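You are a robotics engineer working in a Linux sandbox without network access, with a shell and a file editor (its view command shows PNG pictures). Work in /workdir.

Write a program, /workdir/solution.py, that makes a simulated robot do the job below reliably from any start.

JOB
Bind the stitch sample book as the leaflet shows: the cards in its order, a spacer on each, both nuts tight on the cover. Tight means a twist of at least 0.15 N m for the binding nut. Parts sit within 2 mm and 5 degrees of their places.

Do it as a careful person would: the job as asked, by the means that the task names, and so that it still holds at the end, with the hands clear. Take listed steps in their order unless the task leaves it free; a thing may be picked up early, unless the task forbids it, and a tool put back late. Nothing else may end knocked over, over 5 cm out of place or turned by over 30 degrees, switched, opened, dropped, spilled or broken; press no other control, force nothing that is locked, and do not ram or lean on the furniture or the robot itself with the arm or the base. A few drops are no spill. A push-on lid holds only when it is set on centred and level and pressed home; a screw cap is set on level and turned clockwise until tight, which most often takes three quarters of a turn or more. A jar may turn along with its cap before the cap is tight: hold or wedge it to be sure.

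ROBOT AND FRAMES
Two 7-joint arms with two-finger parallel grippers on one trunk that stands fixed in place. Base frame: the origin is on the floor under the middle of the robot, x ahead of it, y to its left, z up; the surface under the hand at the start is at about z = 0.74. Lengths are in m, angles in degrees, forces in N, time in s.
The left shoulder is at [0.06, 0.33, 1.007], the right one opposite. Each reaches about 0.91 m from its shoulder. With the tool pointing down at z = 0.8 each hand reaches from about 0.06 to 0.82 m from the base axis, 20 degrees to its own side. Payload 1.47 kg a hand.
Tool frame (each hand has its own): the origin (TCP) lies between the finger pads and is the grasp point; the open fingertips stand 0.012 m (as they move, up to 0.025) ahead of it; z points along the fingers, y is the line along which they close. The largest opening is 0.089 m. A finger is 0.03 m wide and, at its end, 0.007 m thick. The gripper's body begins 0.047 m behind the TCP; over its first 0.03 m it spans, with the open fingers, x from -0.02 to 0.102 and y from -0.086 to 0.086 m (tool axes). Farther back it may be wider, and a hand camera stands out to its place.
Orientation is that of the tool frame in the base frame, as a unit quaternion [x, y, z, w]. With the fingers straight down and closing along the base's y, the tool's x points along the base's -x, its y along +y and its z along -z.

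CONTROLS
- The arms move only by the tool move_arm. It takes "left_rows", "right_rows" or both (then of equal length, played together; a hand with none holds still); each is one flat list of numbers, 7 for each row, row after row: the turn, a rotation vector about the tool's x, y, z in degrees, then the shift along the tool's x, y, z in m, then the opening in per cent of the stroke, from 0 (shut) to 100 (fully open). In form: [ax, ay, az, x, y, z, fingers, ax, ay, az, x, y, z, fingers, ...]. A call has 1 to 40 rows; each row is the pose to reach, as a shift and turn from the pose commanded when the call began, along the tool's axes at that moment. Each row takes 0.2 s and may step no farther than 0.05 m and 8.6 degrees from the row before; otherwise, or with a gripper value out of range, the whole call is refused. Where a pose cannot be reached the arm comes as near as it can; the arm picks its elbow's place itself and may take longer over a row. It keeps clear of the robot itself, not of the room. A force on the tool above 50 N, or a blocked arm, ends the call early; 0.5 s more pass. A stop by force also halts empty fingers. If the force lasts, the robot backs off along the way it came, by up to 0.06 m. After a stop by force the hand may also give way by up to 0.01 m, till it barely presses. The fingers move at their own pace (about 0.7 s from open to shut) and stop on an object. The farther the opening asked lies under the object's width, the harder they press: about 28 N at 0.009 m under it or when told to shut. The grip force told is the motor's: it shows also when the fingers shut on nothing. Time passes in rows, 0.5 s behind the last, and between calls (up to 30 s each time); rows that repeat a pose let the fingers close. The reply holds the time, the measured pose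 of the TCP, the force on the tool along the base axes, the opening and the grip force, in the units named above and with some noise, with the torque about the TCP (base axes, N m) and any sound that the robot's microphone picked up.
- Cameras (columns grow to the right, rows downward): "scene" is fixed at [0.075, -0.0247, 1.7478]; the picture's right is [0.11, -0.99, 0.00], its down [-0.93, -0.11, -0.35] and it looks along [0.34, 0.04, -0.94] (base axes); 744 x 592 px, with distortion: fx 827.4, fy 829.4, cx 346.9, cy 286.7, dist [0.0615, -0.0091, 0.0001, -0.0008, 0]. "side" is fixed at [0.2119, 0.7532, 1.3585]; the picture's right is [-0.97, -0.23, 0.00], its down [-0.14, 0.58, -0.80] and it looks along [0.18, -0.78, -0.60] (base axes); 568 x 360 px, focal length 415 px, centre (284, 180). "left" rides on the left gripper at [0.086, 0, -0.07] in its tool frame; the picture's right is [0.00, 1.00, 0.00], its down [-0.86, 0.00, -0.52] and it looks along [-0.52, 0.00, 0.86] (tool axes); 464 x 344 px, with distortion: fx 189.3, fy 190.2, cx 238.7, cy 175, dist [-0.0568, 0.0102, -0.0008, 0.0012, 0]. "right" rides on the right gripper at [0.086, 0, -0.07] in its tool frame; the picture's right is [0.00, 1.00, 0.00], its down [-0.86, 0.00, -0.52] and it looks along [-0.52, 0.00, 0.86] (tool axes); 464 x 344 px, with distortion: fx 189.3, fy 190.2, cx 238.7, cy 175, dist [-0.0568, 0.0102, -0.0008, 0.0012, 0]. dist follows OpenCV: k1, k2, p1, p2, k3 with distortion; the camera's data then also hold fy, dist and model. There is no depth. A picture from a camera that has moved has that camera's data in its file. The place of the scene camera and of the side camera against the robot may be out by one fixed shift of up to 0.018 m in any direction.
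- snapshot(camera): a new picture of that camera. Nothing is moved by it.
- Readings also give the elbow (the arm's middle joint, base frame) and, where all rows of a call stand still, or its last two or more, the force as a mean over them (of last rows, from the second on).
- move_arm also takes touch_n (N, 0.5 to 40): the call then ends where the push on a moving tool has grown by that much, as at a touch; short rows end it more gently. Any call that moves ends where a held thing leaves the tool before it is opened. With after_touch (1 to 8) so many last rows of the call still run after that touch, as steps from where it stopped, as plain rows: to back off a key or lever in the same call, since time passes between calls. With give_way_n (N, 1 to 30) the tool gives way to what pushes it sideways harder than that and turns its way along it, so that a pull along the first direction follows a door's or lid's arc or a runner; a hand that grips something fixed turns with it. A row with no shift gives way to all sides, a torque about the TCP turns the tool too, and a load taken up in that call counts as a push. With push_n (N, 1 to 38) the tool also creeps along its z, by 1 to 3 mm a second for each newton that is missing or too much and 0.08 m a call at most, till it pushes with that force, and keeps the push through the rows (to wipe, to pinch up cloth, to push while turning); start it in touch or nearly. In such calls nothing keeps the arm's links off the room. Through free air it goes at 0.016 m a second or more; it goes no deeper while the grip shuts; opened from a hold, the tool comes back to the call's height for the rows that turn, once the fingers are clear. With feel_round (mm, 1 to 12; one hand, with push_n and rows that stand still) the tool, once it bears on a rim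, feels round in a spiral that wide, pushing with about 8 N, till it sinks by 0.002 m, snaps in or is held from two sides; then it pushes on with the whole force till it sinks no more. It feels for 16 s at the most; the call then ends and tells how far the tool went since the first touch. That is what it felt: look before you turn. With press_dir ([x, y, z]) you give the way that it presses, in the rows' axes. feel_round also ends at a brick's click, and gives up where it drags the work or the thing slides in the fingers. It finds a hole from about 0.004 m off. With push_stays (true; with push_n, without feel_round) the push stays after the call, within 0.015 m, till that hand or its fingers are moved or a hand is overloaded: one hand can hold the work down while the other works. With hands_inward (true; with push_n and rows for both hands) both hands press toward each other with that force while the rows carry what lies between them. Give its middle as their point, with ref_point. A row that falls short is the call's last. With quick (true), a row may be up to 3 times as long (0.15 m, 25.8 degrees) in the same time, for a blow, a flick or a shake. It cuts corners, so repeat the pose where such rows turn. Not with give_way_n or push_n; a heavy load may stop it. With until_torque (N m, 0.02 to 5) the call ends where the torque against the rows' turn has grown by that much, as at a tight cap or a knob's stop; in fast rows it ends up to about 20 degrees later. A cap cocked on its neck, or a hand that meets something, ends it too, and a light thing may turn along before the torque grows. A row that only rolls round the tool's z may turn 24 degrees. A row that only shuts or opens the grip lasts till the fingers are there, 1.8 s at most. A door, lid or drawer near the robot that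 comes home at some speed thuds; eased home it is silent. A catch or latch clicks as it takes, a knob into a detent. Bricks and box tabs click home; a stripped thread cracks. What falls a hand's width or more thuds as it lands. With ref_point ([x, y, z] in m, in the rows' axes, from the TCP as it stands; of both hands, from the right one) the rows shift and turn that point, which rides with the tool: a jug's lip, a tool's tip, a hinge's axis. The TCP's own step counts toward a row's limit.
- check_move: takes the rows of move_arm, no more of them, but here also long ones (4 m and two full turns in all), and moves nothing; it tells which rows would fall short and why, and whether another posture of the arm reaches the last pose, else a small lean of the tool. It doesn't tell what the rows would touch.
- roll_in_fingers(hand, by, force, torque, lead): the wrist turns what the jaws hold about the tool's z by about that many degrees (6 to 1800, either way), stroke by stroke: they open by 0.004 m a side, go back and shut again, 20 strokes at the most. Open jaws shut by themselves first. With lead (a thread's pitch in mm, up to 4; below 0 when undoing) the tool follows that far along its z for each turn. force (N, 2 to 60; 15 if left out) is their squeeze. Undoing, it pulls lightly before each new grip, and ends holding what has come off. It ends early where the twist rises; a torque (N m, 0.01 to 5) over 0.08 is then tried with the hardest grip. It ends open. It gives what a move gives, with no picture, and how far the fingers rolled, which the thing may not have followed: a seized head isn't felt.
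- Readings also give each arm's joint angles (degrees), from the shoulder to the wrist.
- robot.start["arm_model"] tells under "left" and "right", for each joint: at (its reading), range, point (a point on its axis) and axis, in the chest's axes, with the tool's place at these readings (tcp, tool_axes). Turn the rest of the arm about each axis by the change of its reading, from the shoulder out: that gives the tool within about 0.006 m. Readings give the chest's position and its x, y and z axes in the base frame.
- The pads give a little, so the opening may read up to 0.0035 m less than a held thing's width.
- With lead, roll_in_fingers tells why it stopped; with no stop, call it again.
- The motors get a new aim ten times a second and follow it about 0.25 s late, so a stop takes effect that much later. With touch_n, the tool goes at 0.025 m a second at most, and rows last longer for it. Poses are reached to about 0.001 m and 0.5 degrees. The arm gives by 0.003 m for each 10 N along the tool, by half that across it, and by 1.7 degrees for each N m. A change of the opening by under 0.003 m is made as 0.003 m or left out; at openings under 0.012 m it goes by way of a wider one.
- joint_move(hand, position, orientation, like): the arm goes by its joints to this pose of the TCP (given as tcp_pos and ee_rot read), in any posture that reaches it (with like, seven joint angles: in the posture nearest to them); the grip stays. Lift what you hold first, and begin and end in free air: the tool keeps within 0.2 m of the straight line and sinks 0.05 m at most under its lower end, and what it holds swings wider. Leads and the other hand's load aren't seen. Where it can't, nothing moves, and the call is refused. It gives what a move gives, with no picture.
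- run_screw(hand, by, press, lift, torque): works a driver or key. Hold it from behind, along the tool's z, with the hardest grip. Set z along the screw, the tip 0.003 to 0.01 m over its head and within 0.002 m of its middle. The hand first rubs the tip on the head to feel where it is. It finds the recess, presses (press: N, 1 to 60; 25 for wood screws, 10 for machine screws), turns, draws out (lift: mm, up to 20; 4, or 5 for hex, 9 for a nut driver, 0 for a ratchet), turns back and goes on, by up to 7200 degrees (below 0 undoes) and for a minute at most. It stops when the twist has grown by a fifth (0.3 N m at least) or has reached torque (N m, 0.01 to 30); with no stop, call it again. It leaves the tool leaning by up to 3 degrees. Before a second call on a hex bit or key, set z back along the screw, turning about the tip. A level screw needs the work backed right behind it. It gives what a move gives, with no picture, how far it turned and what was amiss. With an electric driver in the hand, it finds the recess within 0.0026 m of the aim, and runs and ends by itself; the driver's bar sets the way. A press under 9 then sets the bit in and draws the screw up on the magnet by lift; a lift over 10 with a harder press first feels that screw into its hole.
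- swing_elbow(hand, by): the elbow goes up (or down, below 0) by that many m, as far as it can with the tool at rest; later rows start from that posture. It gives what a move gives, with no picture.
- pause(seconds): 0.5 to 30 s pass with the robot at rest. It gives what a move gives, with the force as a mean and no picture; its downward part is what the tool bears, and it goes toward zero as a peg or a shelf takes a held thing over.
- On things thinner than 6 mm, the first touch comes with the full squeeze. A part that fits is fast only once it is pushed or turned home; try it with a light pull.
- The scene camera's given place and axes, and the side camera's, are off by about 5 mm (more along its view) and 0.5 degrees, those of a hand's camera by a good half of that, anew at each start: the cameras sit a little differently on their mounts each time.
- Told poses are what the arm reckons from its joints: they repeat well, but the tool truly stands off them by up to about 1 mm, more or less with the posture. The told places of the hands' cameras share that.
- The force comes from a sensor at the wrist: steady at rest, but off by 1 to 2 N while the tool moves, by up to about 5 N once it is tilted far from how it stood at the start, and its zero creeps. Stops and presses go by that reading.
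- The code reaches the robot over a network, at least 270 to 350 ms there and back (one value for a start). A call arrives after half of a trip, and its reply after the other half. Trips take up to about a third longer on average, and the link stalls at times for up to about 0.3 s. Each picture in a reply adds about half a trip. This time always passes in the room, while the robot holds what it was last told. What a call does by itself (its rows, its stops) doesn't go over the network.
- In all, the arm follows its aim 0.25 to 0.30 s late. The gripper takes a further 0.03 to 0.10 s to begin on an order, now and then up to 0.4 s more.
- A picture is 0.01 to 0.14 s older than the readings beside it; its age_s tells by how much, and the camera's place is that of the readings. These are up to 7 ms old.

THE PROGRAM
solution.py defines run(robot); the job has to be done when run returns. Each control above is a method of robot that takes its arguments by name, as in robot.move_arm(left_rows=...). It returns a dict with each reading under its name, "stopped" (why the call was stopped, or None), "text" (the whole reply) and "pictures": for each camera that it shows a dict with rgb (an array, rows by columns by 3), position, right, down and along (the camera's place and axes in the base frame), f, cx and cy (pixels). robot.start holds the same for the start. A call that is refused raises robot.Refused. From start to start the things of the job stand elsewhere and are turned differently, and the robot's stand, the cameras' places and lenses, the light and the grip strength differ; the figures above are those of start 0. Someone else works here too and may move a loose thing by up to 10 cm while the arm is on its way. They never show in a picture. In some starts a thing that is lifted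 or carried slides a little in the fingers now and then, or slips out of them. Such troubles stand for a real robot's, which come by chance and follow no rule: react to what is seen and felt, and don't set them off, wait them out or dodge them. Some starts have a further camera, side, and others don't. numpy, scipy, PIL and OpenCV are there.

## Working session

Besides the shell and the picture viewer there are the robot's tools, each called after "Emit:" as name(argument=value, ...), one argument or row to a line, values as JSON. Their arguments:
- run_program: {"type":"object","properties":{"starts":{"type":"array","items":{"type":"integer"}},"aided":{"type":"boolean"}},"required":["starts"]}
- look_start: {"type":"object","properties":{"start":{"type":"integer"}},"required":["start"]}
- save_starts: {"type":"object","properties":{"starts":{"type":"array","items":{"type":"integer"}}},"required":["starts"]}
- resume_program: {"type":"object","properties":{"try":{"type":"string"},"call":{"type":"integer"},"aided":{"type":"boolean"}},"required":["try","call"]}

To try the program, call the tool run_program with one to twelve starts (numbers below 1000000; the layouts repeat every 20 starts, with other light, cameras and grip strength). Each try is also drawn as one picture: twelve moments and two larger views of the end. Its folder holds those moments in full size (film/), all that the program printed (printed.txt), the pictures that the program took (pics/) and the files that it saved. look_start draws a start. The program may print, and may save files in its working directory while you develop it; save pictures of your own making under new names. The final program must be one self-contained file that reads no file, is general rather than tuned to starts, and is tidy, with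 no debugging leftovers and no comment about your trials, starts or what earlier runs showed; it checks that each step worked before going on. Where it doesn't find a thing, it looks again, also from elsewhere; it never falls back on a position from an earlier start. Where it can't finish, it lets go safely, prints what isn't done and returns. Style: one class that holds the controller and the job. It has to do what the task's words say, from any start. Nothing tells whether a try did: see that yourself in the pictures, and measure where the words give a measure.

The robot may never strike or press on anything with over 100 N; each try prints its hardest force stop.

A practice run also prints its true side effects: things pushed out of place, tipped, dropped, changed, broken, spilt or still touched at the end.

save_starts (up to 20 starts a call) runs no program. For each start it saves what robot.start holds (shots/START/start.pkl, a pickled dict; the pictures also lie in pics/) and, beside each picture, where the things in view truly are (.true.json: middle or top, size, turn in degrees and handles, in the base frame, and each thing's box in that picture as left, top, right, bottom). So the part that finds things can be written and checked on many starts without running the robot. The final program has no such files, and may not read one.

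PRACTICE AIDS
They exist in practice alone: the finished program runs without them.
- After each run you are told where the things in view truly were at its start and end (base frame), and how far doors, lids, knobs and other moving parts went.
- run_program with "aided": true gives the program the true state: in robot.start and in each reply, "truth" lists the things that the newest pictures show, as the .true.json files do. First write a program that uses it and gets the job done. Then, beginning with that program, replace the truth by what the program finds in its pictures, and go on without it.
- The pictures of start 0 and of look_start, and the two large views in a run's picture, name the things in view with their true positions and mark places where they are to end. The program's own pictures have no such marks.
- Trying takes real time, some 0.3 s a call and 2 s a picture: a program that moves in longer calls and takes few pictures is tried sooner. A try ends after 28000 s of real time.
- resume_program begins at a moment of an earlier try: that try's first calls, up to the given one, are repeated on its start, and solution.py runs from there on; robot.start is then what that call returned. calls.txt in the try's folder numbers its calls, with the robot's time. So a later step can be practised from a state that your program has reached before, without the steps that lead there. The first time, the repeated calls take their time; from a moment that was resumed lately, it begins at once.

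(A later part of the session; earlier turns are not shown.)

```bash
cd /workdir; sed -n 1,420p src/c_job.py
```

```text
# ---------------------------------------------------------------- the controller and the job

HANDS = {'left': 1, 'right': -1}
DOWN = turn('x', 180)
GRIPPER_HULL = np.vstack([box((-0.016, 0.016), (-0.03, 0.03), (0.025,)), box((-0.02,), (-0.086, 0.086), (-0.047,)),
                          box((0.11,), (-0.03, 0.03), (-0.047, -0.11)), box((-0.05,), (-0.05, 0.05), (-0.11,))])


class Binder:
    """Finds the parts, stacks them on the posts and tightens the nuts, with whichever hand is nearer."""

    def __init__(self, robot):
        self.robot, self.readings = robot, robot.start
        self.arms = {hand: self.describe_arm(hand) for hand in HANDS}
        self.hand = None        # the hand that is out at work
        self.held = None        # the shape that it holds, and that part's pose in the tool frame
        self.book = shift(z=TABLE_GUESS + TABLE_DEPTH)
        self.leaflet = None
        self.loose = []         # the parts last seen lying about
        self.layers = 0         # how many parts are on the posts
        self.nutted = []        # the x of each post that has its nut
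        self.to_do = ['finding the back cover', 'reading the leaflet']

    def describe_arm(self, hand):
        model, start = self.readings['arm_model'][hand], self.readings
        points, axis = np.array(model['point']), np.array(model['tool_axes'][2])
        wrist = points[5] - model['tcp']
        tool = self.measured(hand)
        return SimpleNamespace(
            shoulder=points[1] @ np.array(start['chest axes']) + start['chest position'],
            span=np.linalg.norm(points[3] - points[1]) + np.linalg.norm(points[5] - points[3]),
            behind=wrist @ axis, aside=np.linalg.norm(np.cross(wrist, axis)),
            sense=np.sign(axis @ model['axis'][6]), aim=tool, gap=start[hand + '_finger_gap'],
            camera=inverse(tool) @ make_view(start['pictures'][hand]).camera, mount=np.eye(4), book=None)

    # ------------------------------------------------------------ what an arm can do

    @property
    def arm(self):
        return self.arms[self.hand]

    def reading(self, name):
        return self.readings[f'{self.hand}_{name}']

    def measured(self, hand):
        return frame(Rotation.from_quat(self.readings[hand + '_ee_rot']).as_matrix(), self.readings[hand + '_tcp_pos'])

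    def reaches(self, hand, pose):
        arm = self.arms[hand]
        flange = carried(pose, (0, 0, arm.behind)) - arm.shoulder
        sideways = np.linalg.norm(np.cross(flange, pose[:3, 2]))
        return np.hypot(flange @ pose[:3, 2], sideways - arm.aside) < arm.span - 0.014

    def within_reach(self, hand, pose):
        """The pose drawn level toward the shoulder until the arm reaches it."""
        toward = (self.arms[hand].shoulder - pose[:3, 3]) * (1, 1, 0)
        options = (shift(*toward * share) @ pose for share in np.arange(0, 0.6, 0.01))
        return next((option for option in options if self.reaches(hand, option)), pose)

    def wrist(self, hand):
        """The last joint's angle, counted clockwise as seen from above."""
        return self.arms[hand].sense * self.readings[hand + '_joint angles'][6]

    def wrist_plan(self, hand, start, wrist, goal):
        """The turn about the vertical between two poses that suits the last joint, and about where it ends."""
        arm = self.arms[hand]
        before, after = (np.arctan2(*(pose[:3, 3] - arm.shoulder)[1::-1]) / DEG for pose in (start, goal))
        short = wrapped(yaw_of(goal) - yaw_of(start))
        ends = {way: wrist + wrapped(after - before) - way for way in (short, short - 360, short + 360)}
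        way = short if abs(ends[short]) < 175 else min(ends, key=lambda option: abs(ends[option]))
        return way, ends[way]

    def wrist_at(self, hand, pose):
        return self.wrist_plan(hand, self.arms[hand].aim, self.wrist(hand), pose)[1]

    def clears_leaflet(self, pose):
        if self.leaflet is None:
            return True
        x, y, z = carried(inverse(self.leaflet) @ pose, GRIPPER_HULL).T
        return not ((np.abs(x) < 0.235) & (y < 0.33) & (z < 0.012) & (z > -0.2)).any()

    def feasible(self, hand, pose):
        return (self.reaches(hand, pose) and self.reaches(hand, shift(z=0.07) @ pose)
                and abs(self.wrist_at(hand, pose)) < 160 and self.clears_leaflet(pose))

    def easy_yaw(self, hand):
        """With this yaw the camera points to the middle, and the wrist has room to both sides."""
        return -90 * HANDS[hand]

    # ------------------------------------------------------------ moving

    def play(self, rows, **options):
        """Plays rows of shift (m) and turn (rad) from the commanded pose, and keeps track of that pose."""
        arm, rows = self.arm, np.array(rows)
        opening = np.full((len(rows), 1), min(100.0, 100 * arm.gap / STROKE))
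        flat = np.hstack([rows[:, 3:] / DEG, rows[:, :3], opening]).ravel().tolist()
        self.readings = self.robot.move_arm(**{self.hand + '_rows': flat}, **options)
        actual, aim = self.measured(self.hand), arm.aim @ twist(rows[-1])
        if self.readings['stopped']:
            ends = np.vstack([np.zeros(6), rows, 2 * rows[-1] - (rows[-2] if len(rows) > 1 else 0)])
            path = [arm.aim @ twist(first + share * (second - first))
                    for first, second in zip(ends, ends[1:]) for share in np.arange(0, 1, 0.1)]
            aim = min(path, key=lambda pose: np.linalg.norm(untwist(inverse(pose) @ actual) * np.repeat([1, 0.1], 3)))
        error = untwist(inverse(aim) @ actual)
        astray = np.linalg.norm(error[:3]) > 0.006 or np.linalg.norm(error[3:]) > 2.5 * DEG
        arm.aim = aim @ twist(error * (1 if astray else 0 if options else 0.2))
        note('play', self, len(rows), error, options, astray)  # DEV
        return not self.readings['stopped'] and not astray

    def move(self, *goals, step=0.04, **options):
        """Moves through the poses, and tells whether it got there."""
        path, wrist = [self.arm.aim], self.wrist(self.hand)
        for goal in goals:
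            start = path[-1]
            way, wrist = self.wrist_plan(self.hand, start, wrist, goal)
            lean = untwist(inverse(start) @ turn('z', -way) @ goal) * np.repeat([0, 1], 3)
            length = goal[:3, 3] - start[:3, 3]
            count = max(1, np.linalg.norm(length) / step, (abs(way) + np.linalg.norm(lean) / DEG) / 8)
            for share in np.linspace(0, 1, int(np.ceil(count)) + 1)[1:]:
                rotation = turn('z', way * share) @ start @ twist(lean * share)
                path.append(frame(rotation[:3, :3], start[:3, 3] + length * share))
        path = path[1:] + path[-1:] * (0 if options else 2)
        while path:
            rows = [untwist(inverse(self.arm.aim) @ pose) for pose in path[:40]]
            rows = list(itertools.takewhile(lambda row: np.linalg.norm(row[3:]) < 170 * DEG, rows))
            if not self.play(rows, **options):
                return False
            path = path[len(rows):]
        return True

    def travel(self, goal):
        """Goes to a pose by way of a height that clears the posts."""
        start = self.arm.aim
        height = max(self.travel_height(), min(start[2, 3], goal[2, 3]))
        if self.held:
            lowest = body(self.held.shape, goal @ self.held.grip)[:, 2].min()
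            height = max(height, goal[2, 3] + self.book[2, 3] + POST_HEIGHT + 0.012 - lowest)
        corners = [at_height(pose, height) for pose in (start, goal) if pose[2, 3] < height - 0.002]
        if self.move(*corners, goal):
            return True
        if self.held and not self.holds():
            return False
        return self.move(at_height(self.arm.aim, height), at_height(goal, max(height, goal[2, 3])), goal)

    def travel_height(self):
        return self.book[2, 3] + POST_HEIGHT + 0.046

    def rise(self):
        if self.arm.aim[2, 3] < self.travel_height():
            self.move(at_height(self.arm.aim, self.travel_height()), step=0.015)

    def lower(self, goal, force, step=0.002):
        """Goes gently to a pose, stops at a touch, and tells how much height is left."""
        self.move(goal, step=step, touch_n=force)
        return self.measured(self.hand)[2, 3] - goal[2, 3]

    def roll(self, degrees, sink=0.0, rate=24.0, **options):
        """Sets the fingers, then turns the tool about its own axis while it goes ahead by sink."""
        shares = np.linspace(0, 1, int(np.ceil(abs(degrees) / rate)) + 1)
        return self.play([(0, 0, sink * share, 0, 0, degrees * DEG * share) for share in shares], **options)

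    def fingers(self, gap):
        self.arm.gap = gap
        self.play(np.zeros((2, 6)))

    def holds(self):
        return abs(self.reading('finger_gap') - self.held.shape.width + 0.001) < 0.0028 and self.reading('grip_force') > 3

    def park(self):
        side = HANDS[self.hand]
        self.travel(shift(0.32, side * 0.39, TABLE_GUESS + 0.27) @ turn('z', self.easy_yaw(self.hand)) @ DOWN)

    def use(self, hand):
        """Makes this the hand at work, with the other one out of its way."""
        if hand != self.hand:
            self.hand = next(other for other in HANDS if other != hand)
            self.park()
            self.hand = hand

    # ------------------------------------------------------------ looking

    def view_of(self, camera, picture):
        view = make_view(picture)
        if camera not in HANDS:
            return view
        arm = self.arms[camera]
        fingers = gripper_bodies(view.camera @ inverse(arm.camera), self.readings[camera + '_finger_gap'])
        view.tool, view.camera = self.measured(camera), view.camera @ arm.mount
        return without(view, *fingers)

    def look(self, camera=None):
        camera = camera or self.hand
        return self.view_of(camera, self.robot.snapshot(camera=camera)['pictures'][camera])

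    def before_leaflet(self, view):
        """The view without the leaflet, whose drawings look much like the parts."""
        if self.leaflet is None:
            return view
        return without(view, carried(self.leaflet, box(steps(0.215, 0.043), np.linspace(0.006, 0.31, 9), (0,))))

    def overlook(self, hand, x, y, height=0.2):
        """A picture with the hand's camera high over a place."""
        self.use(hand)
        tool = turn('z', self.easy_yaw(hand)) @ DOWN @ turn('y', 12)
        pose = self.within_reach(hand, shift(x, y, self.book[2, 3] + height) @ tool @ shift(x=-0.02))
        while not self.clears_leaflet(pose):
            pose = shift(x=-0.02) @ pose
        self.travel(pose)
        return self.look()

    def outlooks(self):
        """Pictures of the work place, each from somewhere else."""
        x, y = self.book[:2, 3] if self.book[0, 3] else (0.5, 0.0)
        hands = sorted(HANDS, key=lambda hand: hand != self.hand)
        yield self.look('scene')
        for hand in hands:
            yield self.overlook(hand, x - 0.06, y + HANDS[hand] * 0.17)
        self.park()
        yield self.look('scene')
        for hand, (ahead, aside) in itertools.product(hands[::-1], ((0.03, 0.0), (-0.18, 0.05), (-0.16, 0.28), (0.03, 0.28))):
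            yield self.overlook(hand, x + ahead, np.clip(y + HANDS[hand] * aside, -0.45, 0.45), 0.15)

    def sight(self, view, shape, centre, radius):
        """The loose parts of a shape that a view shows round a place."""
        view = self.before_leaflet(view)
        if shape is not NUT:
            return find_flat([view], shape, centre, radius, 6 if radius < 0.2 else 14)
        fitted = [body(NUT, self.nut_seat(post), 0.004) for post in self.nutted]
        return find_nuts([without(view, *fitted)], centre, radius, 6)

    def survey(self, view, shape):
        """Notes the loose parts of a shape that a view shows anywhere."""
        height = self.book[2, 3] + (0.004 if shape is NUT else 0.007)
        for found in self.sight(view, shape, (0.5, 0.0, height), 0.5):
            self.forget(found)
            self.loose.append(found)

    def forget(self, part):
        def same(other):
            return self.suits(other, part.shape, part.tint) and (part.shape in (CARD, COVER) or apart(other.pose, part.pose) < 0.022)

        self.loose = [other for other in self.loose if not same(other)]

    def suits(self, part, shape, colour):
        return part.shape is shape and (colour is None or np.linalg.norm(part.tint - colour) < 0.2)

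    def known(self, shape, colour=None):
        return [part for part in self.loose if self.suits(part, shape, colour)]

    def seek(self, shape, colour=None, count=1):
        """The known loose parts of a kind; looks round until there are enough of them."""
        outlooks = self.outlooks()
        while len(self.known(shape, colour)) < count:
            view = next(outlooks, None)
            if view is None:
                raise RuntimeError(f'a {shape.name} is nowhere to be seen')
            self.survey(view, shape)
        return self.known(shape, colour)

    # ------------------------------------------------------------ getting ready

    def find_book(self, views):
        for view in itertools.chain(views, self.outlooks()):
            found = best(find_flat([view], BACK, (0.5, 0.0, self.book[2, 3]), 0.45, 14))
            if found:
                self.book = levelled(slid(view, found.pose, self.book[2, 3]))
                return
        raise RuntimeError('the back cover is nowhere to be seen')

    def nearer_hand(self, pose):
        return min(HANDS, key=lambda hand: np.linalg.norm(self.arms[hand].shoulder - pose[:3, 3]))

    def leaflet_views(self, views):
        """Pictures of the leaflet from in front of it, by either hand and from more than one distance."""
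        foot = shift(*self.book[:3, 3] + (0.14, 0, -TABLE_DEPTH)) @ turn('z', -90)
        for view in views:
            found = find_leaflet(view, foot)
            if found.support > 0.75:
                self.leaflet = found.pose
                break
        hands = sorted(HANDS, key=lambda hand: hand != self.nearer_hand(foot))
        for distance, hand in itertools.product((0.27, 0.34), hands):
            self.use(hand)
            sheet = foot @ LEAFLET_SLOPE if self.leaflet is None else self.leaflet
            camera = sheet @ shift(-0.03 * HANDS[hand], 0.27) @ turn('x', 8) @ shift(z=distance) @ turn('y', 180)
            self.arm.gap = STROKE
            self.travel(self.within_reach(hand, camera @ inverse(self.arm.camera)))
            view = self.look()
            found = find_leaflet(view, foot)
            note('leaflet', found.support, untwist(inverse(sheet) @ found.pose))  # DEV
            if found.support > 0.55:
                self.leaflet = found.pose
                yield view

    def read_leaflet(self, views):
        """The cards' tints in the leaflet's order."""
        for view in self.leaflet_views(views):
            for earlier, shape in itertools.product(views, (CARD, COVER, SPACER)):
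                self.survey(earlier, shape)
            order = read_order(view, self.leaflet, np.array([card.tint for card in self.seek(CARD, count=SAMPLES)]))
            if order is not None:
                return order
        raise RuntimeError('the leaflet could not be read')

    def book_views(self, hand):
        """Three pictures of the back cover with the hand turned three ways, and its pose by each of them."""
        for lift in (0, 0.02, 0.04):
            views, poses = [], []
            for yaw, height in ((0, 0.09), (self.easy_yaw(hand), 0.12), (-165 * HANDS[hand], 0.09)):
                self.travel(self.within_reach(hand, shift(*self.book[:3, 3]) @ shift(z=height + lift) @ turn('z', yaw) @ DOWN))
                view = self.look()
                found = best(find_flat([self.before_leaflet(view)], BACK, self.book[:3, 3], 0.12, 5))
                if not found:
                    break
                reverse = found.pose[:3, 0] @ self.book[:3, 0] < 0
                self.book = at_height(levelled(found.pose), self.book[2, 3]) @ turn('z', 180 * reverse)
                views.append(view)
                poses.append(found.pose @ turn('z', 180 * reverse))
            else:
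                return views, poses
        raise RuntimeError('the back cover does not show from close by')

    def calibrate(self, hand):
        """Finds where the book stands for this hand, and how its camera sits, by three looks and a touch."""
        self.use(hand)
        self.arm.gap = 0.05
        views, poses = self.book_views(hand)
        rough = fit(views, BACK, self.book, (5, 5, 3, 0, 0, 1), (3, 0.4), (2, 2, 1.2, 0.8), poses)
        side = turn('z', 0 if posts_side(views, poses) > 0 else 180)
        book = at_height(rough.pose, self.feel_height(rough.pose @ side))
        exact = fit(views, BACK, book, (3, 3, 0, 0, 0, 1), (3, 0.4), (2, 2, 1.2, 0.8), poses)
        note('calibrated', hand, posts_side(views, poses), rough.support, untwist(rough.pose), exact.support, untwist(exact.pose), untwist(exact.mount))  # DEV
        if exact.support < 0.6:
            raise RuntimeError('the back cover could not be measured')
        self.arm.mount = self.arm.mount @ exact.mount
        self.book = self.arm.book = exact.pose @ side

    def feel_height(self, book):
        """Touches the back cover, clear of its posts, with shut fingers."""
        spots = [book @ shift(x, -0.01, fingertip(0)) @ turn('z', yaw) @ DOWN
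                 for x in (0, 0.06, -0.06) for yaw in (90, -90)]
        spots = [spot for spot in spots if self.feasible(self.hand, spot)]
        if not spots:
            raise RuntimeError('the book is out of reach')
        self.arm.gap = 0
        self.travel(shift(z=0.012) @ spots[0])
        if self.lower(shift(z=-0.009) @ spots[0], 2.5) < 0.002:
            raise RuntimeError('the back cover was not felt where it was seen')
        height = self.measured(self.hand)[2, 3] - fingertip(0)
        self.rise()
        return height

    # ------------------------------------------------------------ picking

    def seat(self, hand, layer):
        return self.arms[hand].book @ shift(y=CARD.spine if layer % 2 else 0, z=(layer + 1) * CARD.height)

    def plan_flat(self, hands, part):
        """The best hand and tool pose to take a flat part with, so that it can also be put in its place."""
        shape, plans = part.shape, []
        raised = body(shape, part.pose)[:, 2].min() > self.book[2, 3] - BOARD_DEPTH + 0.004
        for hand, half, lean in itertools.product(hands, (0, 180), (0, 6, -6, 10, -10, 14, -14)):
            corner = 0.015 * abs(np.sin(lean * DEG))
            depth = shape.height + 0.003 - corner / 2 if raised else shape.height - 0.0005 - corner
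            grasp = shift(z=-depth) @ turn('z', half) @ DOWN @ turn('y', lean) @ shift(z=-fingertip(shape.width))
            pick, place = part.pose @ grasp, self.seat(hand, self.layers) @ grasp
            if self.feasible(hand, pick) and (self.feasible(hand, place) or shape is SPACER and self.feasible(
                    hand, self.seat(hand, self.layers) @ turn('z', 180) @ grasp)):
                cost = (np.linalg.norm(pick[:3, 3] - self.arms[hand].shoulder) + 0.04 * abs(lean)
                        + 0.1 * (hand != self.hand) + abs(self.wrist_at(hand, pick)) / 2000)
                plans.append(SimpleNamespace(part=part, hand=hand, pose=pick, cost=cost))
        return min(plans, key=lambda plan: plan.cost, default=None)

    def plan_nut(self, hands, part, post):
        """The same for a nut. One that lies tilted is taken by the ends of its level diameter."""
        axis, plans = part.pose[:3, 2], []
        middle = carried(part.pose, (0, 0, -NUT.wall / 2))
        yaws = np.arctan2(axis[1], axis[0]) / DEG + np.array([0, 180]) if tilt_of(part.pose) > 6 else range(0, 360, 30)
        for hand, yaw in itertools.product(hands, yaws):
            pick = shift(*middle) @ shift(z=fingertip(NUT.width) - 0.003) @ turn('z', yaw) @ DOWN
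            if self.feasible(hand, pick) and self.feasible(hand, self.over_post(hand, post)):
                cost = (np.linalg.norm(pick[:3, 3] - self.arms[hand].shoulder) + 0.1 * (hand != self.hand)
                        + abs(wrapped(yaw - self.easy_yaw(hand))) / 2000)
                plans.append(SimpleNamespace(part=part, hand=hand, pose=pick, cost=cost))
        return min(plans, key=lambda plan: plan.cost, default=None)

    def inspect(self, plan):
        """Looks at a part from close above. Gives it as it lies now, or None if it isn't about."""
        part, hover = plan.part, at_height(plan.pose, max(self.travel_height(), plan.pose[2, 3] + 0.05))
        self.arm.gap = part.shape.width + 0.02
        if part.shape is NUT:
            views = []
            for aside in (-0.025, 0.025):
                self.travel(self.within_reach(self.hand, hover @ shift(y=aside)))
                views.append(self.before_leaflet(self.look()))
            taken = [body(NUT, self.nut_seat(post), 0.004) for post in self.nutted]
            fits = find_nuts([without(view, *taken) for view in views], carried(part.pose, (0, 0, -NUT.wall / 2)), 0.13, 3,
                             steps(9, 3))
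        else:
            self.travel(hover)
            fits = self.sight(self.look(), part.shape, part.pose[:3, 3], 0.11)
        fits = [found for found in fits if self.suits(found, part.shape, part.tint)]
        note('inspect', part.shape.name, untwist(part.pose), [(round(f.support, 2), untwist(f.pose), tilt_of(f.pose)) for f in fits])  # DEV
        return min(fits, key=lambda found: apart(found.pose, part.pose), default=None)

    def fetch(self, shape, colour, planner):
        """Finds a part, takes it and lifts it."""
        for _ in range(8):
            plans = [plan for plan in (planner(HANDS, part) for part in self.seek(shape, colour)) if plan]
            if not plans:
                self.loose = [part for part in self.loose if not self.suits(part, shape, colour)]
                continue
            plan = min(plans, key=lambda plan: plan.cost)
            self.use(plan.hand)
            self.forget(plan.part)
            part = self.inspect(plan)
            if not part:
                continue
```

```bash
cd /workdir; sed -n 420,760p src/c_job.py; cat src/z_dev.py
```

```text
                continue
            self.forget(part)
            exact = planner([self.hand], part)
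            if exact and apart(part.pose, plan.part.pose) < 0.025 and self.grasp(exact):
                return part
            self.loose.append(part)
        raise RuntimeError(f'a {shape.name} could not be picked up')

    def grasp(self, plan):
        shape = plan.part.shape
        self.arm.gap = shape.width + (0.016 if shape is NUT else 0.02)
        self.travel(plan.pose @ shift(z=-0.02))
        if self.lower(plan.pose, 4, 0.004) < 0.003:
            self.fingers(shape.width - 0.006)
            self.held = SimpleNamespace(shape=shape, grip=inverse(self.measured(self.hand)) @ plan.part.pose, source=plan.part)
            if self.holds():
                self.rise()
            if self.holds():
                return True
            self.release()
        self.rise()
        return False

    def release(self):
        self.fingers(self.held.shape.width + 0.012)
        self.held = None

    def see_held(self, view):
        """Measures how the held part sits in the fingers, and gives its pose, or None if it is gone."""
        shape, pose = self.held.shape, view.tool @ self.held.grip
        if shape is NUT:
            slack, slides = (2, 0.3, 0.6, 0, 3, 0), dict(x=steps(12, 1.5), z=steps(6, 1.5), pitch=steps(40, 8))
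            pose = headed(pose, view.tool[:3, 0])
        else:
            slack = (2, 1, 1, 0.5 if shape is SPACER else 1.5, 2, 1)
            slides = dict(x=steps(30, 2), z=steps(4, 2), pitch=steps(30, 2))
        found = fit([view], shape, pose, slack, reaches=(2, 1.5, 1, 0.8))
        if found.support < 0.8:
            guesses = likeliest([view], shape, variations(pose, **slides), 4)
            other = best(fit([view], shape, guess, slack, reaches=(2, 1.5, 1, 0.8)) for guess in guesses)
            found = other if other.support > found.support + 0.08 else found
        note('held', shape.name, round(found.support, 2), untwist(inverse(pose) @ found.pose), untwist(found.pose))  # DEV
        if found.support < 0.45 or not self.holds():
            return None
        self.held.grip = inverse(view.tool) @ found.pose
        return found.pose

    def tool_for(self, part_pose):
        return part_pose @ inverse(self.held.grip)

    def put_down(self, pose):
        """Lowers the held part onto whatever lies under a pose, and lets it go."""
        goal = self.tool_for(pose)
        self.travel(shift(z=0.015) @ goal)
        self.lower(shift(z=-0.002) @ goal, 3)
        self.release()
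        self.rise()

    def give_up_hold(self):
        """Puts a badly held part back where it came from, or looks about for one that has dropped."""
        held, place = self.held, self.arm.aim @ self.held.grip
        if self.holds():
            self.put_down(held.source.pose)
            self.loose.append(held.source)
            return
        self.release()
        self.survey(self.overlook(self.hand, *place[:2, 3], 0.15), held.shape)

    # ------------------------------------------------------------ stacking

    def sight_book(self, view, part_pose):
        """Corrects the book's place by the corners of its jig, seen past the held part."""
        stack = body(CARD, self.seat(self.hand, self.layers // 2 * 2), 0.001, (self.layers + 1) * CARD.height)
        view = without(view, body(self.held.shape, part_pose, 0.001), stack)
        found = fit([view], JIG, self.arm.book, (0.3, 0.3, 0, 0, 0, 0.05), reaches=(2, 1.2, 0.8))
        note('jig', round(found.support, 2), untwist(inverse(self.arm.book) @ found.pose))  # DEV
        return found.pose if found.support > 0.5 else self.arm.book

    def thread_on(self):
        """Brings the held part down the posts and lets it go; tells whether it got there."""
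        shape = self.held.shape
        on_book = inverse(self.arm.book) @ self.seat(self.hand, self.layers)
        if shape is SPACER:
            on_book = min((on_book, on_book @ turn('z', 180)),
                          key=lambda pose: abs(self.wrist_at(self.hand, self.tool_for(self.arm.book @ pose))))
        clear = POST_HEIGHT + shape.height - on_book[2, 3]
        for dx, dy in ((0, 0), (0, 0), (0, 1.2), (0, -1.2), (1.2, 0), (-1.2, 0)):
            self.travel(self.within_reach(self.hand, self.tool_for(self.arm.book @ shift(0, -0.012, clear + 0.016) @ on_book)))
            view = self.look()
            pose = self.see_held(view)
            if pose is None or tilt_of(self.held.grip) > 22:
                break
            seat = self.sight_book(view, pose) @ shift(dx * MM, dy * MM) @ on_book
            self.move(*(self.tool_for(shift(z=clear + gap) @ seat) for gap in (0.014, 0.005)), step=0.005)
            if self.descend(shift(z=clear - 0.0055) @ seat, 0.0015):
                pose = self.see_held(self.look())
                if pose is None:
                    break
                if tilt_of(pose) < 3 and pose[2, 3] < seat[2, 3] + clear - 0.003 and apart(pose, seat) < 0.003:
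                    self.descend(shift(z=self.standoff(seat)) @ seat, 0.002)
                    self.release()
                    self.rise()
                    return True
            self.rise()
        self.rise()
        self.give_up_hold()
        return False

    def descend(self, part_pose, tolerance):
        """Lowers the held part to a pose; a rub on the posts may take a second, firmer go."""
        goal = shift(z=part_pose[2, 3] - (self.arm.aim @ self.held.grip)[2, 3]) @ self.arm.aim
        return any(self.lower(goal, force) < tolerance for force in (3, 4, 6))

    def standoff(self, seat):
        """How far over its seat the held part is when the fingertips meet what lies there."""
        shape = self.held.shape
        tips = carried(self.tool_for(seat), box((-0.015, 0.015), (0,), (fingertip(shape.width),)))
        return max(0.0, seat[2, 3] - (0 if shape is SPACER else shape.height) - tips[:, 2].min()) + 0.0003

    def seated(self, shape):
        """Looks at the part just laid on, presses it home if it hangs on the posts, and tells whether it sits."""
        seat = self.seat(self.hand, self.layers)
        for presses_left in (2, 1, 0):
            view = self.look()
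            found = fit([view], shape, seat, (1.5, 1.5, 2, 0.3 if shape is SPACER else 2, 1, 1))
            if found.support < 0.7:
                found = best([found, tilted_fit([view], shape, shift(z=0.006) @ seat)])
            high = carried(found.pose, patch((-50, 50), (shape.spine / MM,)))[:, 2].max() - seat[2, 3]
            note('seated', shape.name, round(found.support, 2), untwist(inverse(seat) @ found.pose), high)  # DEV
            if found.support < 0.4 or apart(found.pose, seat) > 0.006:
                break
            if high < (0.0028 if presses_left else 0.005) and tilt_of(found.pose) < 3:
                return True
            if presses_left:
                self.press(seat @ shift(y=shape.spine))
        self.survey(self.overlook(self.hand, *seat[:2, 3], 0.15), shape)
        return False

    def press(self, spot):
        """Presses lightly with shut fingers between the posts, then goes back to look."""
        back, gap = self.arm.aim, self.arm.gap
        goal = shift(*spot[:3, 3] - carried(back, (0, 0, fingertip(0)))) @ back
        self.arm.gap = 0
        self.travel(shift(z=0.018) @ goal)
        if self.lower(shift(z=-0.001) @ goal, 5) > 0.002:
            self.lower(shift(z=-0.001) @ goal, 9)
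        self.rise()
        self.arm.gap = gap
        self.travel(back)

    def lay(self, shape, colour=None):
        for _ in range(5):
            self.fetch(shape, colour, self.plan_flat)
            if self.thread_on() and self.seated(shape):
                self.layers += 1
                return
        raise RuntimeError(f'a {shape.name} would not go onto the posts')

    # ------------------------------------------------------------ the nuts

    def nut_seat(self, post, hand=None):
        return self.seat(hand or self.hand, 2 * SAMPLES) @ shift(post, COVER.spine, NUT.height)

    def over_post(self, hand, post):
        """The tool's pose that grips a nut on its seat."""
        place = shift(*self.nut_seat(post, hand)[:3, 3]) @ shift(z=fingertip(NUT.width) - 0.007)
        return place @ turn('z', self.easy_yaw(hand)) @ DOWN

    def stand_nut(self):
        """Stands the held nut on a free part of the board, leaning the hand to bring it upright."""
        grip = self.held.grip
        lean = np.clip(np.arctan2(grip[0, 2], -grip[2, 2]) / DEG, -24, 24)
        others = [part.pose for part in self.known(NUT)]
        places = [self.arm.book @ shift(x, y, NUT.height - BOARD_DEPTH) for x in (0.155, -0.155) for y in (0, -0.04)]
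        for place in sorted(places, key=lambda place: np.linalg.norm(place[:3, 3] - self.arm.shoulder)):
            away = np.arctan2(*(place - self.arm.book)[1::-1, 3]) / DEG
            for yaw in (yaw_of(self.arm.book) - 90, away):
                tool = turn('z', yaw) @ DOWN @ turn('y', lean)
                tool = shift(*place[:3, 3] - (0, 0, NUT.wall / 2) - carried(tool @ grip, (0, 0, -NUT.wall / 2))) @ tool
                if self.feasible(self.hand, tool) and all(apart(place, other) > 0.055 for other in others):
                    self.put_down(tool @ grip)
                    self.loose.append(SimpleNamespace(shape=NUT, pose=place, tint=None))
                    return
        raise RuntimeError('there is no free place to stand a nut')

    def set_nut(self, post):
        """Sets the held nut on a post's tip and lets it go; tells whether it got there."""
        tool = self.over_post(self.hand, post)
        tip = at_height(shift(*tool[:3, 3]), self.arm.book[2, 3] + POST_HEIGHT)
        for dx, dy in ((0, 0), (0, 0), (0, 1), (0, -1), (1, 0), (-1, 0)):
            self.travel(at_height(tool @ shift(x=-self.arm.camera[0, 3]), self.travel_height() + 0.008))
            view = self.look()
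            pose = self.see_held(view)
            if pose is None:
                break
            if tilt_of(pose) > 10:
                self.stand_nut()
                return False
            found = find_post(view, tip)
            note('post', found is not None and untwist(inverse(tip) @ found))  # DEV
            tip = tip if found is None else found
            bottom = (tool @ self.held.grip @ shift(z=-NUT.height))[:3, 3]
            goal = shift(*tip[:3, 3] + (dx * MM, dy * MM, 0) - bottom) @ tool
            self.move(at_height(goal, self.arm.aim[2, 3]))
            self.move(shift(z=0.005) @ goal, step=0.005)
            if any(self.lower(shift(z=-PILOT - 0.001) @ goal, force, 0.0012) < 0.0027 for force in (3, 5)):
                pose = self.see_held(self.look())
                if pose is not None and pose[2, 3] - NUT.height < tip[2, 3] - 0.001 and tilt_of(pose) < 10:
                    self.release()
                    self.move(shift(*tip[:3, 3]) @ shift(z=NUT.height - PILOT - self.nut_seat(post)[2, 3] + tool[2, 3])
                              @ frame(tool[:3, :3]))
                    return True
            self.rise()
        self.rise()
        self.give_up_hold()
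        return False

    def stroke(self, degrees, squeeze, sink, **options):
        """Winds the open hand back, grips the nut and turns it clockwise; tells whether a twist stopped it."""
        self.arm.gap = NUT.width + 0.012
        self.roll(min(168 - degrees - self.wrist(self.hand), -1.0))
        self.arm.gap = NUT.width - squeeze
        before = self.wrist(self.hand)
        self.roll(degrees, sink + PITCH * degrees / 360, **options)
        note('stroke', self.wrist(self.hand) - before, self.readings['stopped'])  # DEV
        return bool(self.readings['stopped'])

    def run_down(self):
        """Turns the nut between the open fingers down its thread until it meets the cover."""
        for count in range(11):
            if self.stroke(336, 0.006, 0.0008 if count == 0 else 0, until_torque=0.1):
                return True
        return False

    def tighten(self):
        """Turns the nut slowly with a firm grip; tells whether the twist came up to the mark."""
        for _ in range(4):
            if self.stroke(110, 0.012, 0, rate=3, until_torque=TIGHT):
                return True
        return False

    def nut_height(self, post):
        """Lets go of the nut, and measures it from above. Gives its fit."""
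        self.fingers(NUT.width + 0.016)
        self.rise()
        seat, views = self.nut_seat(post), []
        for aside in (-0.025, 0.025):
            self.travel(at_height(self.over_post(self.hand, post) @ shift(-0.03, aside), self.travel_height() + 0.01))
            views.append(self.look())
        fits = find_nuts(views, carried(seat, (0, 0, -NUT.wall / 2)), 0.03, 1, (0, 3, 6))
        note('nut', [(round(f.support, 2), untwist(inverse(seat) @ f.pose), tilt_of(f.pose)) for f in fits])  # DEV
        return next((found for found in fits if apart(found.pose, seat) < 0.004), None)

    def regrip(self, post, nut):
        """Brings the open fingers round a nut that is on its post."""
        goal = shift(*nut.pose[:3, 3] - self.nut_seat(post)[:3, 3]) @ self.over_post(self.hand, post)
        self.arm.gap = NUT.width + 0.016
        self.travel(shift(z=0.014) @ goal)
        return self.lower(goal, 4, 0.004) < 0.002

    def fasten(self, post):
        """Puts a nut on a post and tightens it. Gives the hand that did it."""
        for _ in range(6):
            nut = self.fetch(NUT, None, lambda hands, part: self.plan_nut(hands, part, post))
            if tilt_of(nut.pose) > 6:
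                self.stand_nut()
            elif self.set_nut(post):
                tight = self.run_down() and self.tighten()
                nut = self.nut_height(post)
                if nut and tight and nut.pose[2, 3] < self.nut_seat(post)[2, 3] + 0.002:
                    self.nutted.append(post)
                    return self.hand
                if nut:
                    break
        raise RuntimeError('a nut would not go down its post')

    def retighten(self, post, hand):
        self.use(hand)
        nut = self.nut_height(post)
        if not (nut and self.regrip(post, nut) and self.tighten()):
            raise RuntimeError('the first nut could not be tried again')
        self.fingers(NUT.width + 0.016)
        self.rise()

    # ------------------------------------------------------------ the job

    def bind(self):
        self.to_do += [f'{part} {number}' for number in range(1, SAMPLES + 1) for part in ('card', 'spacer')]
        self.to_do += ['the front cover', 'the first nut', 'the second nut', 'trying the first nut again']
        views = [self.view_of(camera, self.readings['pictures'][camera]) for camera in ('scene', *HANDS)]
        self.find_book(views)
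        self.to_do.pop(0)
        order = self.read_leaflet(views)
        self.to_do.pop(0)
        note('order', np.round(order, 2).tolist())  # DEV
        for hand in sorted(HANDS, key=lambda hand: hand != self.hand):
            self.calibrate(hand)
        stage('ready', self)  # DEV
        for shape, colour in [part for colour in order for part in ((CARD, colour), (SPACER, None))] + [(COVER, None)]:
            self.lay(shape, colour)
            self.to_do.pop(0)
        stage('stacked', self)  # DEV
        first = self.fasten(0.05)
        self.to_do.pop(0)
        self.fasten(-0.05)
        self.to_do.pop(0)
        self.retighten(0.05, first)
        self.to_do.pop(0)

    def clear_away(self):
        """Leaves nothing in the hand, and takes it out of the way."""
        if self.hand:
            if self.held and self.holds():
                self.rise()
                self.put_down(self.held.source.pose)
            self.held = None
            self.fingers(max(self.arm.gap, self.reading('finger_gap') + 0.012))
            self.rise()
            self.park()

    def run(self):
        try:
            self.bind()
        except (RuntimeError, self.robot.Refused) as trouble:
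            print(f'Stopped because {trouble}. Not done: {", ".join(self.to_do)}.')
        else:
            print('The book is bound and both nuts are tight.')
        self.clear_away()


def run(robot):
    Binder(robot).run()


import pickle, time, traceback
T0 = time.time()
LOG = []
OUT = []
real_print = print


def print(*a):
    OUT.append(' '.join(str(x) for x in a))


np.set_printoptions(precision=2, suppress=True, linewidth=200)


def fmt(x):
    if isinstance(x, np.ndarray) and x.shape == (6,):
        return '[%.1f %.1f %.1f | %.2f %.2f %.2f]' % (*(x[:3] * 1e3), *(x[3:] / DEG))
    if isinstance(x, (list, tuple)):
        return '(' + ' '.join(fmt(y) for y in x) + ')'
    if isinstance(x, float):
        return '%.4g' % x
    return str(x)


def note(tag, *a):
    if tag == 'play':
        s, n, e, o, astray = a
        r = s.readings
        extra = [l for l in r['text'].split('\n') if not l.startswith(('left_', 'right_', 'chest', 'clock', 'stopped', 'left joints', 'right joints'))]
        print('   #%d t%.0f w%.0f %s n%d %s y%.0f j%.0f e%s F%s Tz%.2f g%.1f/%.0f %s %s %s %s' % (
            CALLS[0], r['clock'], time.time() - T0, s.hand[0], n, fmt(tuple(s.reading('tcp_pos'))), yaw_of(s.arm.aim), s.wrist(s.hand), fmt(e),
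            fmt(s.reading('wrist_force')), s.reading('ft_torque')[2], s.reading('finger_gap') * 1e3, s.reading('grip_force'),
            o or '', 'ASTRAY' if astray else '', (r['stopped'] or '').replace('the force on the tool changed by as much as was asked','TOUCH').split('; the commanded')[0][:110], [x[:150] for x in extra if x] or ''))
    else:
        print(tag, *[fmt(x) for x in a])


def stage(name, binder):
    print('STAGE', name, binder.readings['clock'], round(time.time() - T0), CALLS[0])
    state = {k: v for k, v in vars(binder).items() if k != 'robot'}
    pickle.dump(state, open('state_%s.pkl' % name, 'wb'))
    if name == STOP_AT:
        raise RuntimeError('dev stop')


CALLS = [0]
DROP = []
make = Binder


class Spy:
    def __init__(self, robot):
        self._r, self.start, self.Refused, self.last = robot, robot.start, robot.Refused, robot.start

    def __getattr__(self, name):
        def call(**k):
            CALLS[0] += 1
            drop = name == 'move_arm' and DROP and DROP.pop()
            if drop:
                key = next(x for x in k if x.endswith('_rows'))
                rows = np.array(k[key]).reshape(-1, 7)
                at = int(drop * len(rows))
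                rows[at:, 6] += 17
                k[key] = rows[:at + 3].ravel().tolist()
                print('INJECTED drop at row', at, 'of', len(rows))
            r = getattr(self._r, name)(**k)
            if drop:
                r['stopped'] = 'the held thing left the tool'
            if name == 'snapshot':
                print('   #%d PIC %d %s' % (CALLS[0], len(LOG), k['camera']))
                LOG.append((len(LOG), k['camera'], dict(r), dict(self.last)))
            else:
                self.last = r
            return r
        return call


def run(robot):
    try:
        make(Spy(robot)).run()
    except Exception:
        print(traceback.format_exc())
    print('wall', time.time() - T0, 'epoch', T0)
    pickle.dump(LOG, open('log.pkl', 'wb'))
    open('trace.txt', 'w').write('\n'.join(OUT) + '\n')
    real_print('\n'.join((l[-500:] if l.startswith('Trace') else l[:160]) for l in OUT if l.startswith(('Stopped', 'The book', 'Traceback', 'wall', 'EXP'))))
```

```bash
cd /workdir; cat dev/geo.py; echo ------; cat dev/n2.py; echo ------; cat dev/drops.py; echo -----; cat dev/resume.py; cat dev/tr.sh; ls exp runs
```

```text
import sys,pickle,time
exec(''.join(open('src/'+n).read() for n in('a_vision.py','b_find.py','c_job.py','z_dev.py')))
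print=real_print
sys.path.insert(0,'dev')
from truth import *
np.set_printoptions(precision=2,suppress=True,linewidth=150)
def tool_of(r,h): return frame(Rotation.from_quat(r[h+'_ee_rot']).as_matrix(),r[h+'_tcp_pos'])
def hv(e,X=np.eye(4)):
    t,c,r,last=e;v=make_view(r['pictures'][c]);v.camera=v.camera@X
    v.tool=tool_of(last,c);return without(v,*gripper_bodies(v.tool,last[c+'_finger_gap']))
def sv(s,c):
    r=start(s);v=make_view(r['pictures'][c])
    return without(v,*gripper_bodies(tool_of(r,c),r[c+'_finger_gap'])) if c in('left','right') else v
def load(run): return {e[0]:e for e in pickle.load(open(f'runs/{run}/log.pkl','rb'))}
def draw(v,fs,sc=2,crop=None,text=''):
    im=v.rgb.copy();im=255*(im/255)**.75;im[v.free==0]=im[v.free==0]*.7+(25,0,25)
    im=cv2.resize(np.clip(im,0,255).astype(np.uint8)[...,::-1],None,fx=sc,fy=sc,interpolation=cv2.INTER_CUBIC)
    for f in fs:
        px=seen_edges(v,f.shape,f.shape.edges,f.pose,v.camera)[1]
        for p in px: cv2.circle(im,tuple(np.round((p+.5)*sc-.5).astype(int)),0 if sc<2 else 1,(0,0,255),-1)
        if hasattr(f,'support'): cv2.putText(im,'%.2f'%f.support,tuple((px.mean(0)*sc).astype(int)),0,.45,(0,255,255),1)
    if crop: im=im[int(crop[2]*sc):int(crop[3]*sc),int(crop[0]*sc):int(crop[1]*sc)]
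    im=np.ascontiguousarray(im);cv2.putText(im,text,(3,14),0,.5,(0,255,0),1)
    return im
def sheet(ims,cols,out='v/a.png'):
    H=max(i.shape[0] for i in ims);W=max(i.shape[1] for i in ims)
    ims=[cv2.copyMakeBorder(i,0,H-i.shape[0],0,W-i.shape[1],0) for i in ims]
    while len(ims)%cols: ims.append(np.zeros_like(ims[0]))
    cv2.imwrite(out,np.vstack([np.hstack(ims[j:j+cols]) for j in range(0,len(ims),cols)]))
def p6(T): return np.r_[T[:3,3]*1e3,Rotation.from_matrix(T[:3,:3]).as_rotvec()/DEG]
------
exec(open('/workdir/dev/geo.py').read());exec(open('dev/drops.py').read())
cases=[]
for d in samples():
    if d.shape is NUT:
        cases+=[(d.run,d.far,d.place[:3,3],d.truth),(d.run,d.near,d.truth['centre'],d.truth)]
for run in ('009_start0','009_start2','009_start8','012_start1','012_start4','012_start6','012_start7','012_start10','012_start12','012_start16','012_start18'):
    L=load(run);S=pickle.load(open(f'runs/{run}/state_ready.pkl','rb'));pics=[]
    for l in open(f'runs/{run}/trace.txt'):
        m=re.search(r'PIC (\d+)',l)
        if m: pics.append(int(m.group(1)))
        m=re.match(r'inspect nut \[(\S+) (\S+) (\S+)',l)
        if m or l.startswith('nut '):
            vs=[mv(L[i],S) for i in pics[-2:]]
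            c=np.array(m.groups(),float)/1e3 if m else np.mean([carried(v.tool,(0.03,0,0)) for v in vs],0)*(1,1,0)+(0,0,0.79)
            ts=[t for v in vs for t in v.truth or [] if t['name']=='binding nut']
            cases.append((run,vs,c,min(ts,key=lambda t:np.linalg.norm(t['centre']-c),default=None)))
def full_tilt(p): return np.arccos(p[2,2])/DEG
ims=[];sel=sys.argv[2:]
for k,(run,vs,c,t) in enumerate(cases):
    if (sel and str(k) not in sel) or (not sel and k%2!=int(sys.argv[1])) or not vs: continue
    t0=time.time();post=c[2]==0.79
    fs=find_nuts(vs,(c[0],c[1],0.79 if post else 0.755),0.03 if post else 0.13,3,(-3,0,3,6) if post else range(-12,45,3))
    def tag(f):
        m=carried(f.pose,(0,0,-0.0065))
        o=sorted(f.options,key=lambda o:-o.support);alt=next((x for x in o if abs(full_tilt(x.pose)-full_tilt(f.pose))>15),None)
        return '[%.2f/%.2f %s t%.0f alt %s]'%(f.support,f.share,'e(%.1f %.1f %.1f)'%(*(m-t['centre'])*1e3,) if t and np.linalg.norm(m-t['centre'])<0.012 else '(%.1f %.1f %.1f)'%(*m*1e3,),full_tilt(f.pose),alt and '%.2f t%.0f'%(alt.support,full_tilt(alt.pose)))
    print(k,run[1:3]+run[9:],vs[0].id,t and t['tilt'],*map(tag,fs))
    for f in fs[:2]:
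        for v in vs[:2]:
            x,y=np.clip(project(v,f.pose[:3,3]),30,(434,314)).astype(int);ims.append(draw(v,[SimpleNamespace(shape=NUT,pose=f.pose)],3,(x-30,x+30,y-30,y+30),str(k)))
if sel: sheet(ims,8)
------
import glob,re
def samples(pattern='012*'):
    out=[]
    for f in sorted(glob.glob(f'runs/{pattern}/drops.pkl')):
        run=f.split('/')[1];L=load(run);S=pickle.load(open(f'runs/{run}/state_ready.pkl','rb'))
        for d in pickle.load(open(f,'rb')):
            d=SimpleNamespace(**d,run=run,S=S);d.shape=next(s for s in(CARD,COVER,SPACER,NUT) if s.name==d.shape)
            d.far=[mv(L[i],S) for i in d.far];d.near=[mv(L[i],S) for i in d.near];out.append(d)
    return out
def mv(e,S):
    v=hv(e,S['arms'][e[1]].mount) if e[1]!='scene' else make_view(e[2]['pictures']['scene'])
    v.id=e[0];v.truth=e[2].get('truth')
    return without(v,carried(S['leaflet'],box(steps(0.215,0.043),np.linspace(0.006,0.31,9),(0,))))
def extra():
    out=[]
    for run,shape,ids,c,tilt in (('008_start14',CARD,(9,11),None,9),('008_start17',SPACER,(15,19),None,0),('009_start3',SPACER,(41,42),(0.571,0.011,.77),0),('009_start5',SPACER,(46,47),(0.33,-0.077,0.754),70),
            ('012_start11',CARD,(16,17),(0.56,0.092,0.754),0)):
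        L=load(run);S=pickle.load(open(f'runs/{run}/state_ready.pkl','rb'));vs=[mv(L[i],S) for i in ids]
        out.append(SimpleNamespace(run=run,S=S,shape=shape,colour=None,far=vs,near=[],place=shift(*(c or vs[0].tool[:3,3])),truth=dict(centre=c or (0,0,0),yaw=0,tilt=tilt)))
    return out
-----
# usage: resume.py run stage expfile  -> builds solution.py that restores the binder's state and runs experiment(b)
import sys,base64,subprocess,zlib
run,stage,exp=sys.argv[1:4]
subprocess.run(['./build.sh','dev',''])
blob=base64.b64encode(zlib.compress(open(f'runs/{run}/state_{stage}.pkl','rb').read())).decode()
n=[l.split()[-1] for l in open(f'runs/{run}/trace.txt') if l.startswith('STAGE '+stage)][0]
open('solution.py','a').write(f'''
import base64, zlib
def make(robot):
    b = Binder.__new__(Binder)
    vars(b).update(pickle.loads(zlib.decompress(base64.b64decode("{blob}"))))
    b.robot = robot
    for part in b.loose:
        part.shape = next(s for s in (CARD, COVER, SPACER, NUT) if s.name == part.shape.name)
    CALLS[0] = {n}
    return SimpleNamespace(run=lambda: experiment(b))
'''+open(exp).read())
print('resume at call',n,len(blob))
#!/bin/bash
# usage: tr.sh run from-pattern lines [width]
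sed -n "/$2/,\$p" runs/$1/trace.txt | sed -n "$3p" | sed "s/stopped in row/row/; s/(left hand)://; s/(right hand)://; s/; the commanded pose is now the measured one//; s/the torque grew by the amount asked/TORQUE/; s/ w[0-9]* / /; s/{'touch_n': \([0-9.]*\)}/t\1/; s/{'until_torque': \([0-9.]*\)}/q\1/; s/  */ /g" | cut -c1-${4:-190}
exp:
e1.py
e2.py
e3.py

runs:
002_start0
003_start0
004_start0
005_start0
006_start0
007_start0
007_start13
007_start14
008_start0
008_start14
008_start17
008_start2
009_start0
009_start2
009_start3
009_start5
009_start8
010_start0
011_start0
012_start1
012_start10
012_start11
012_start12
012_start16
012_start18
012_start4
012_start6
012_start7
012_start9
013_start0
```

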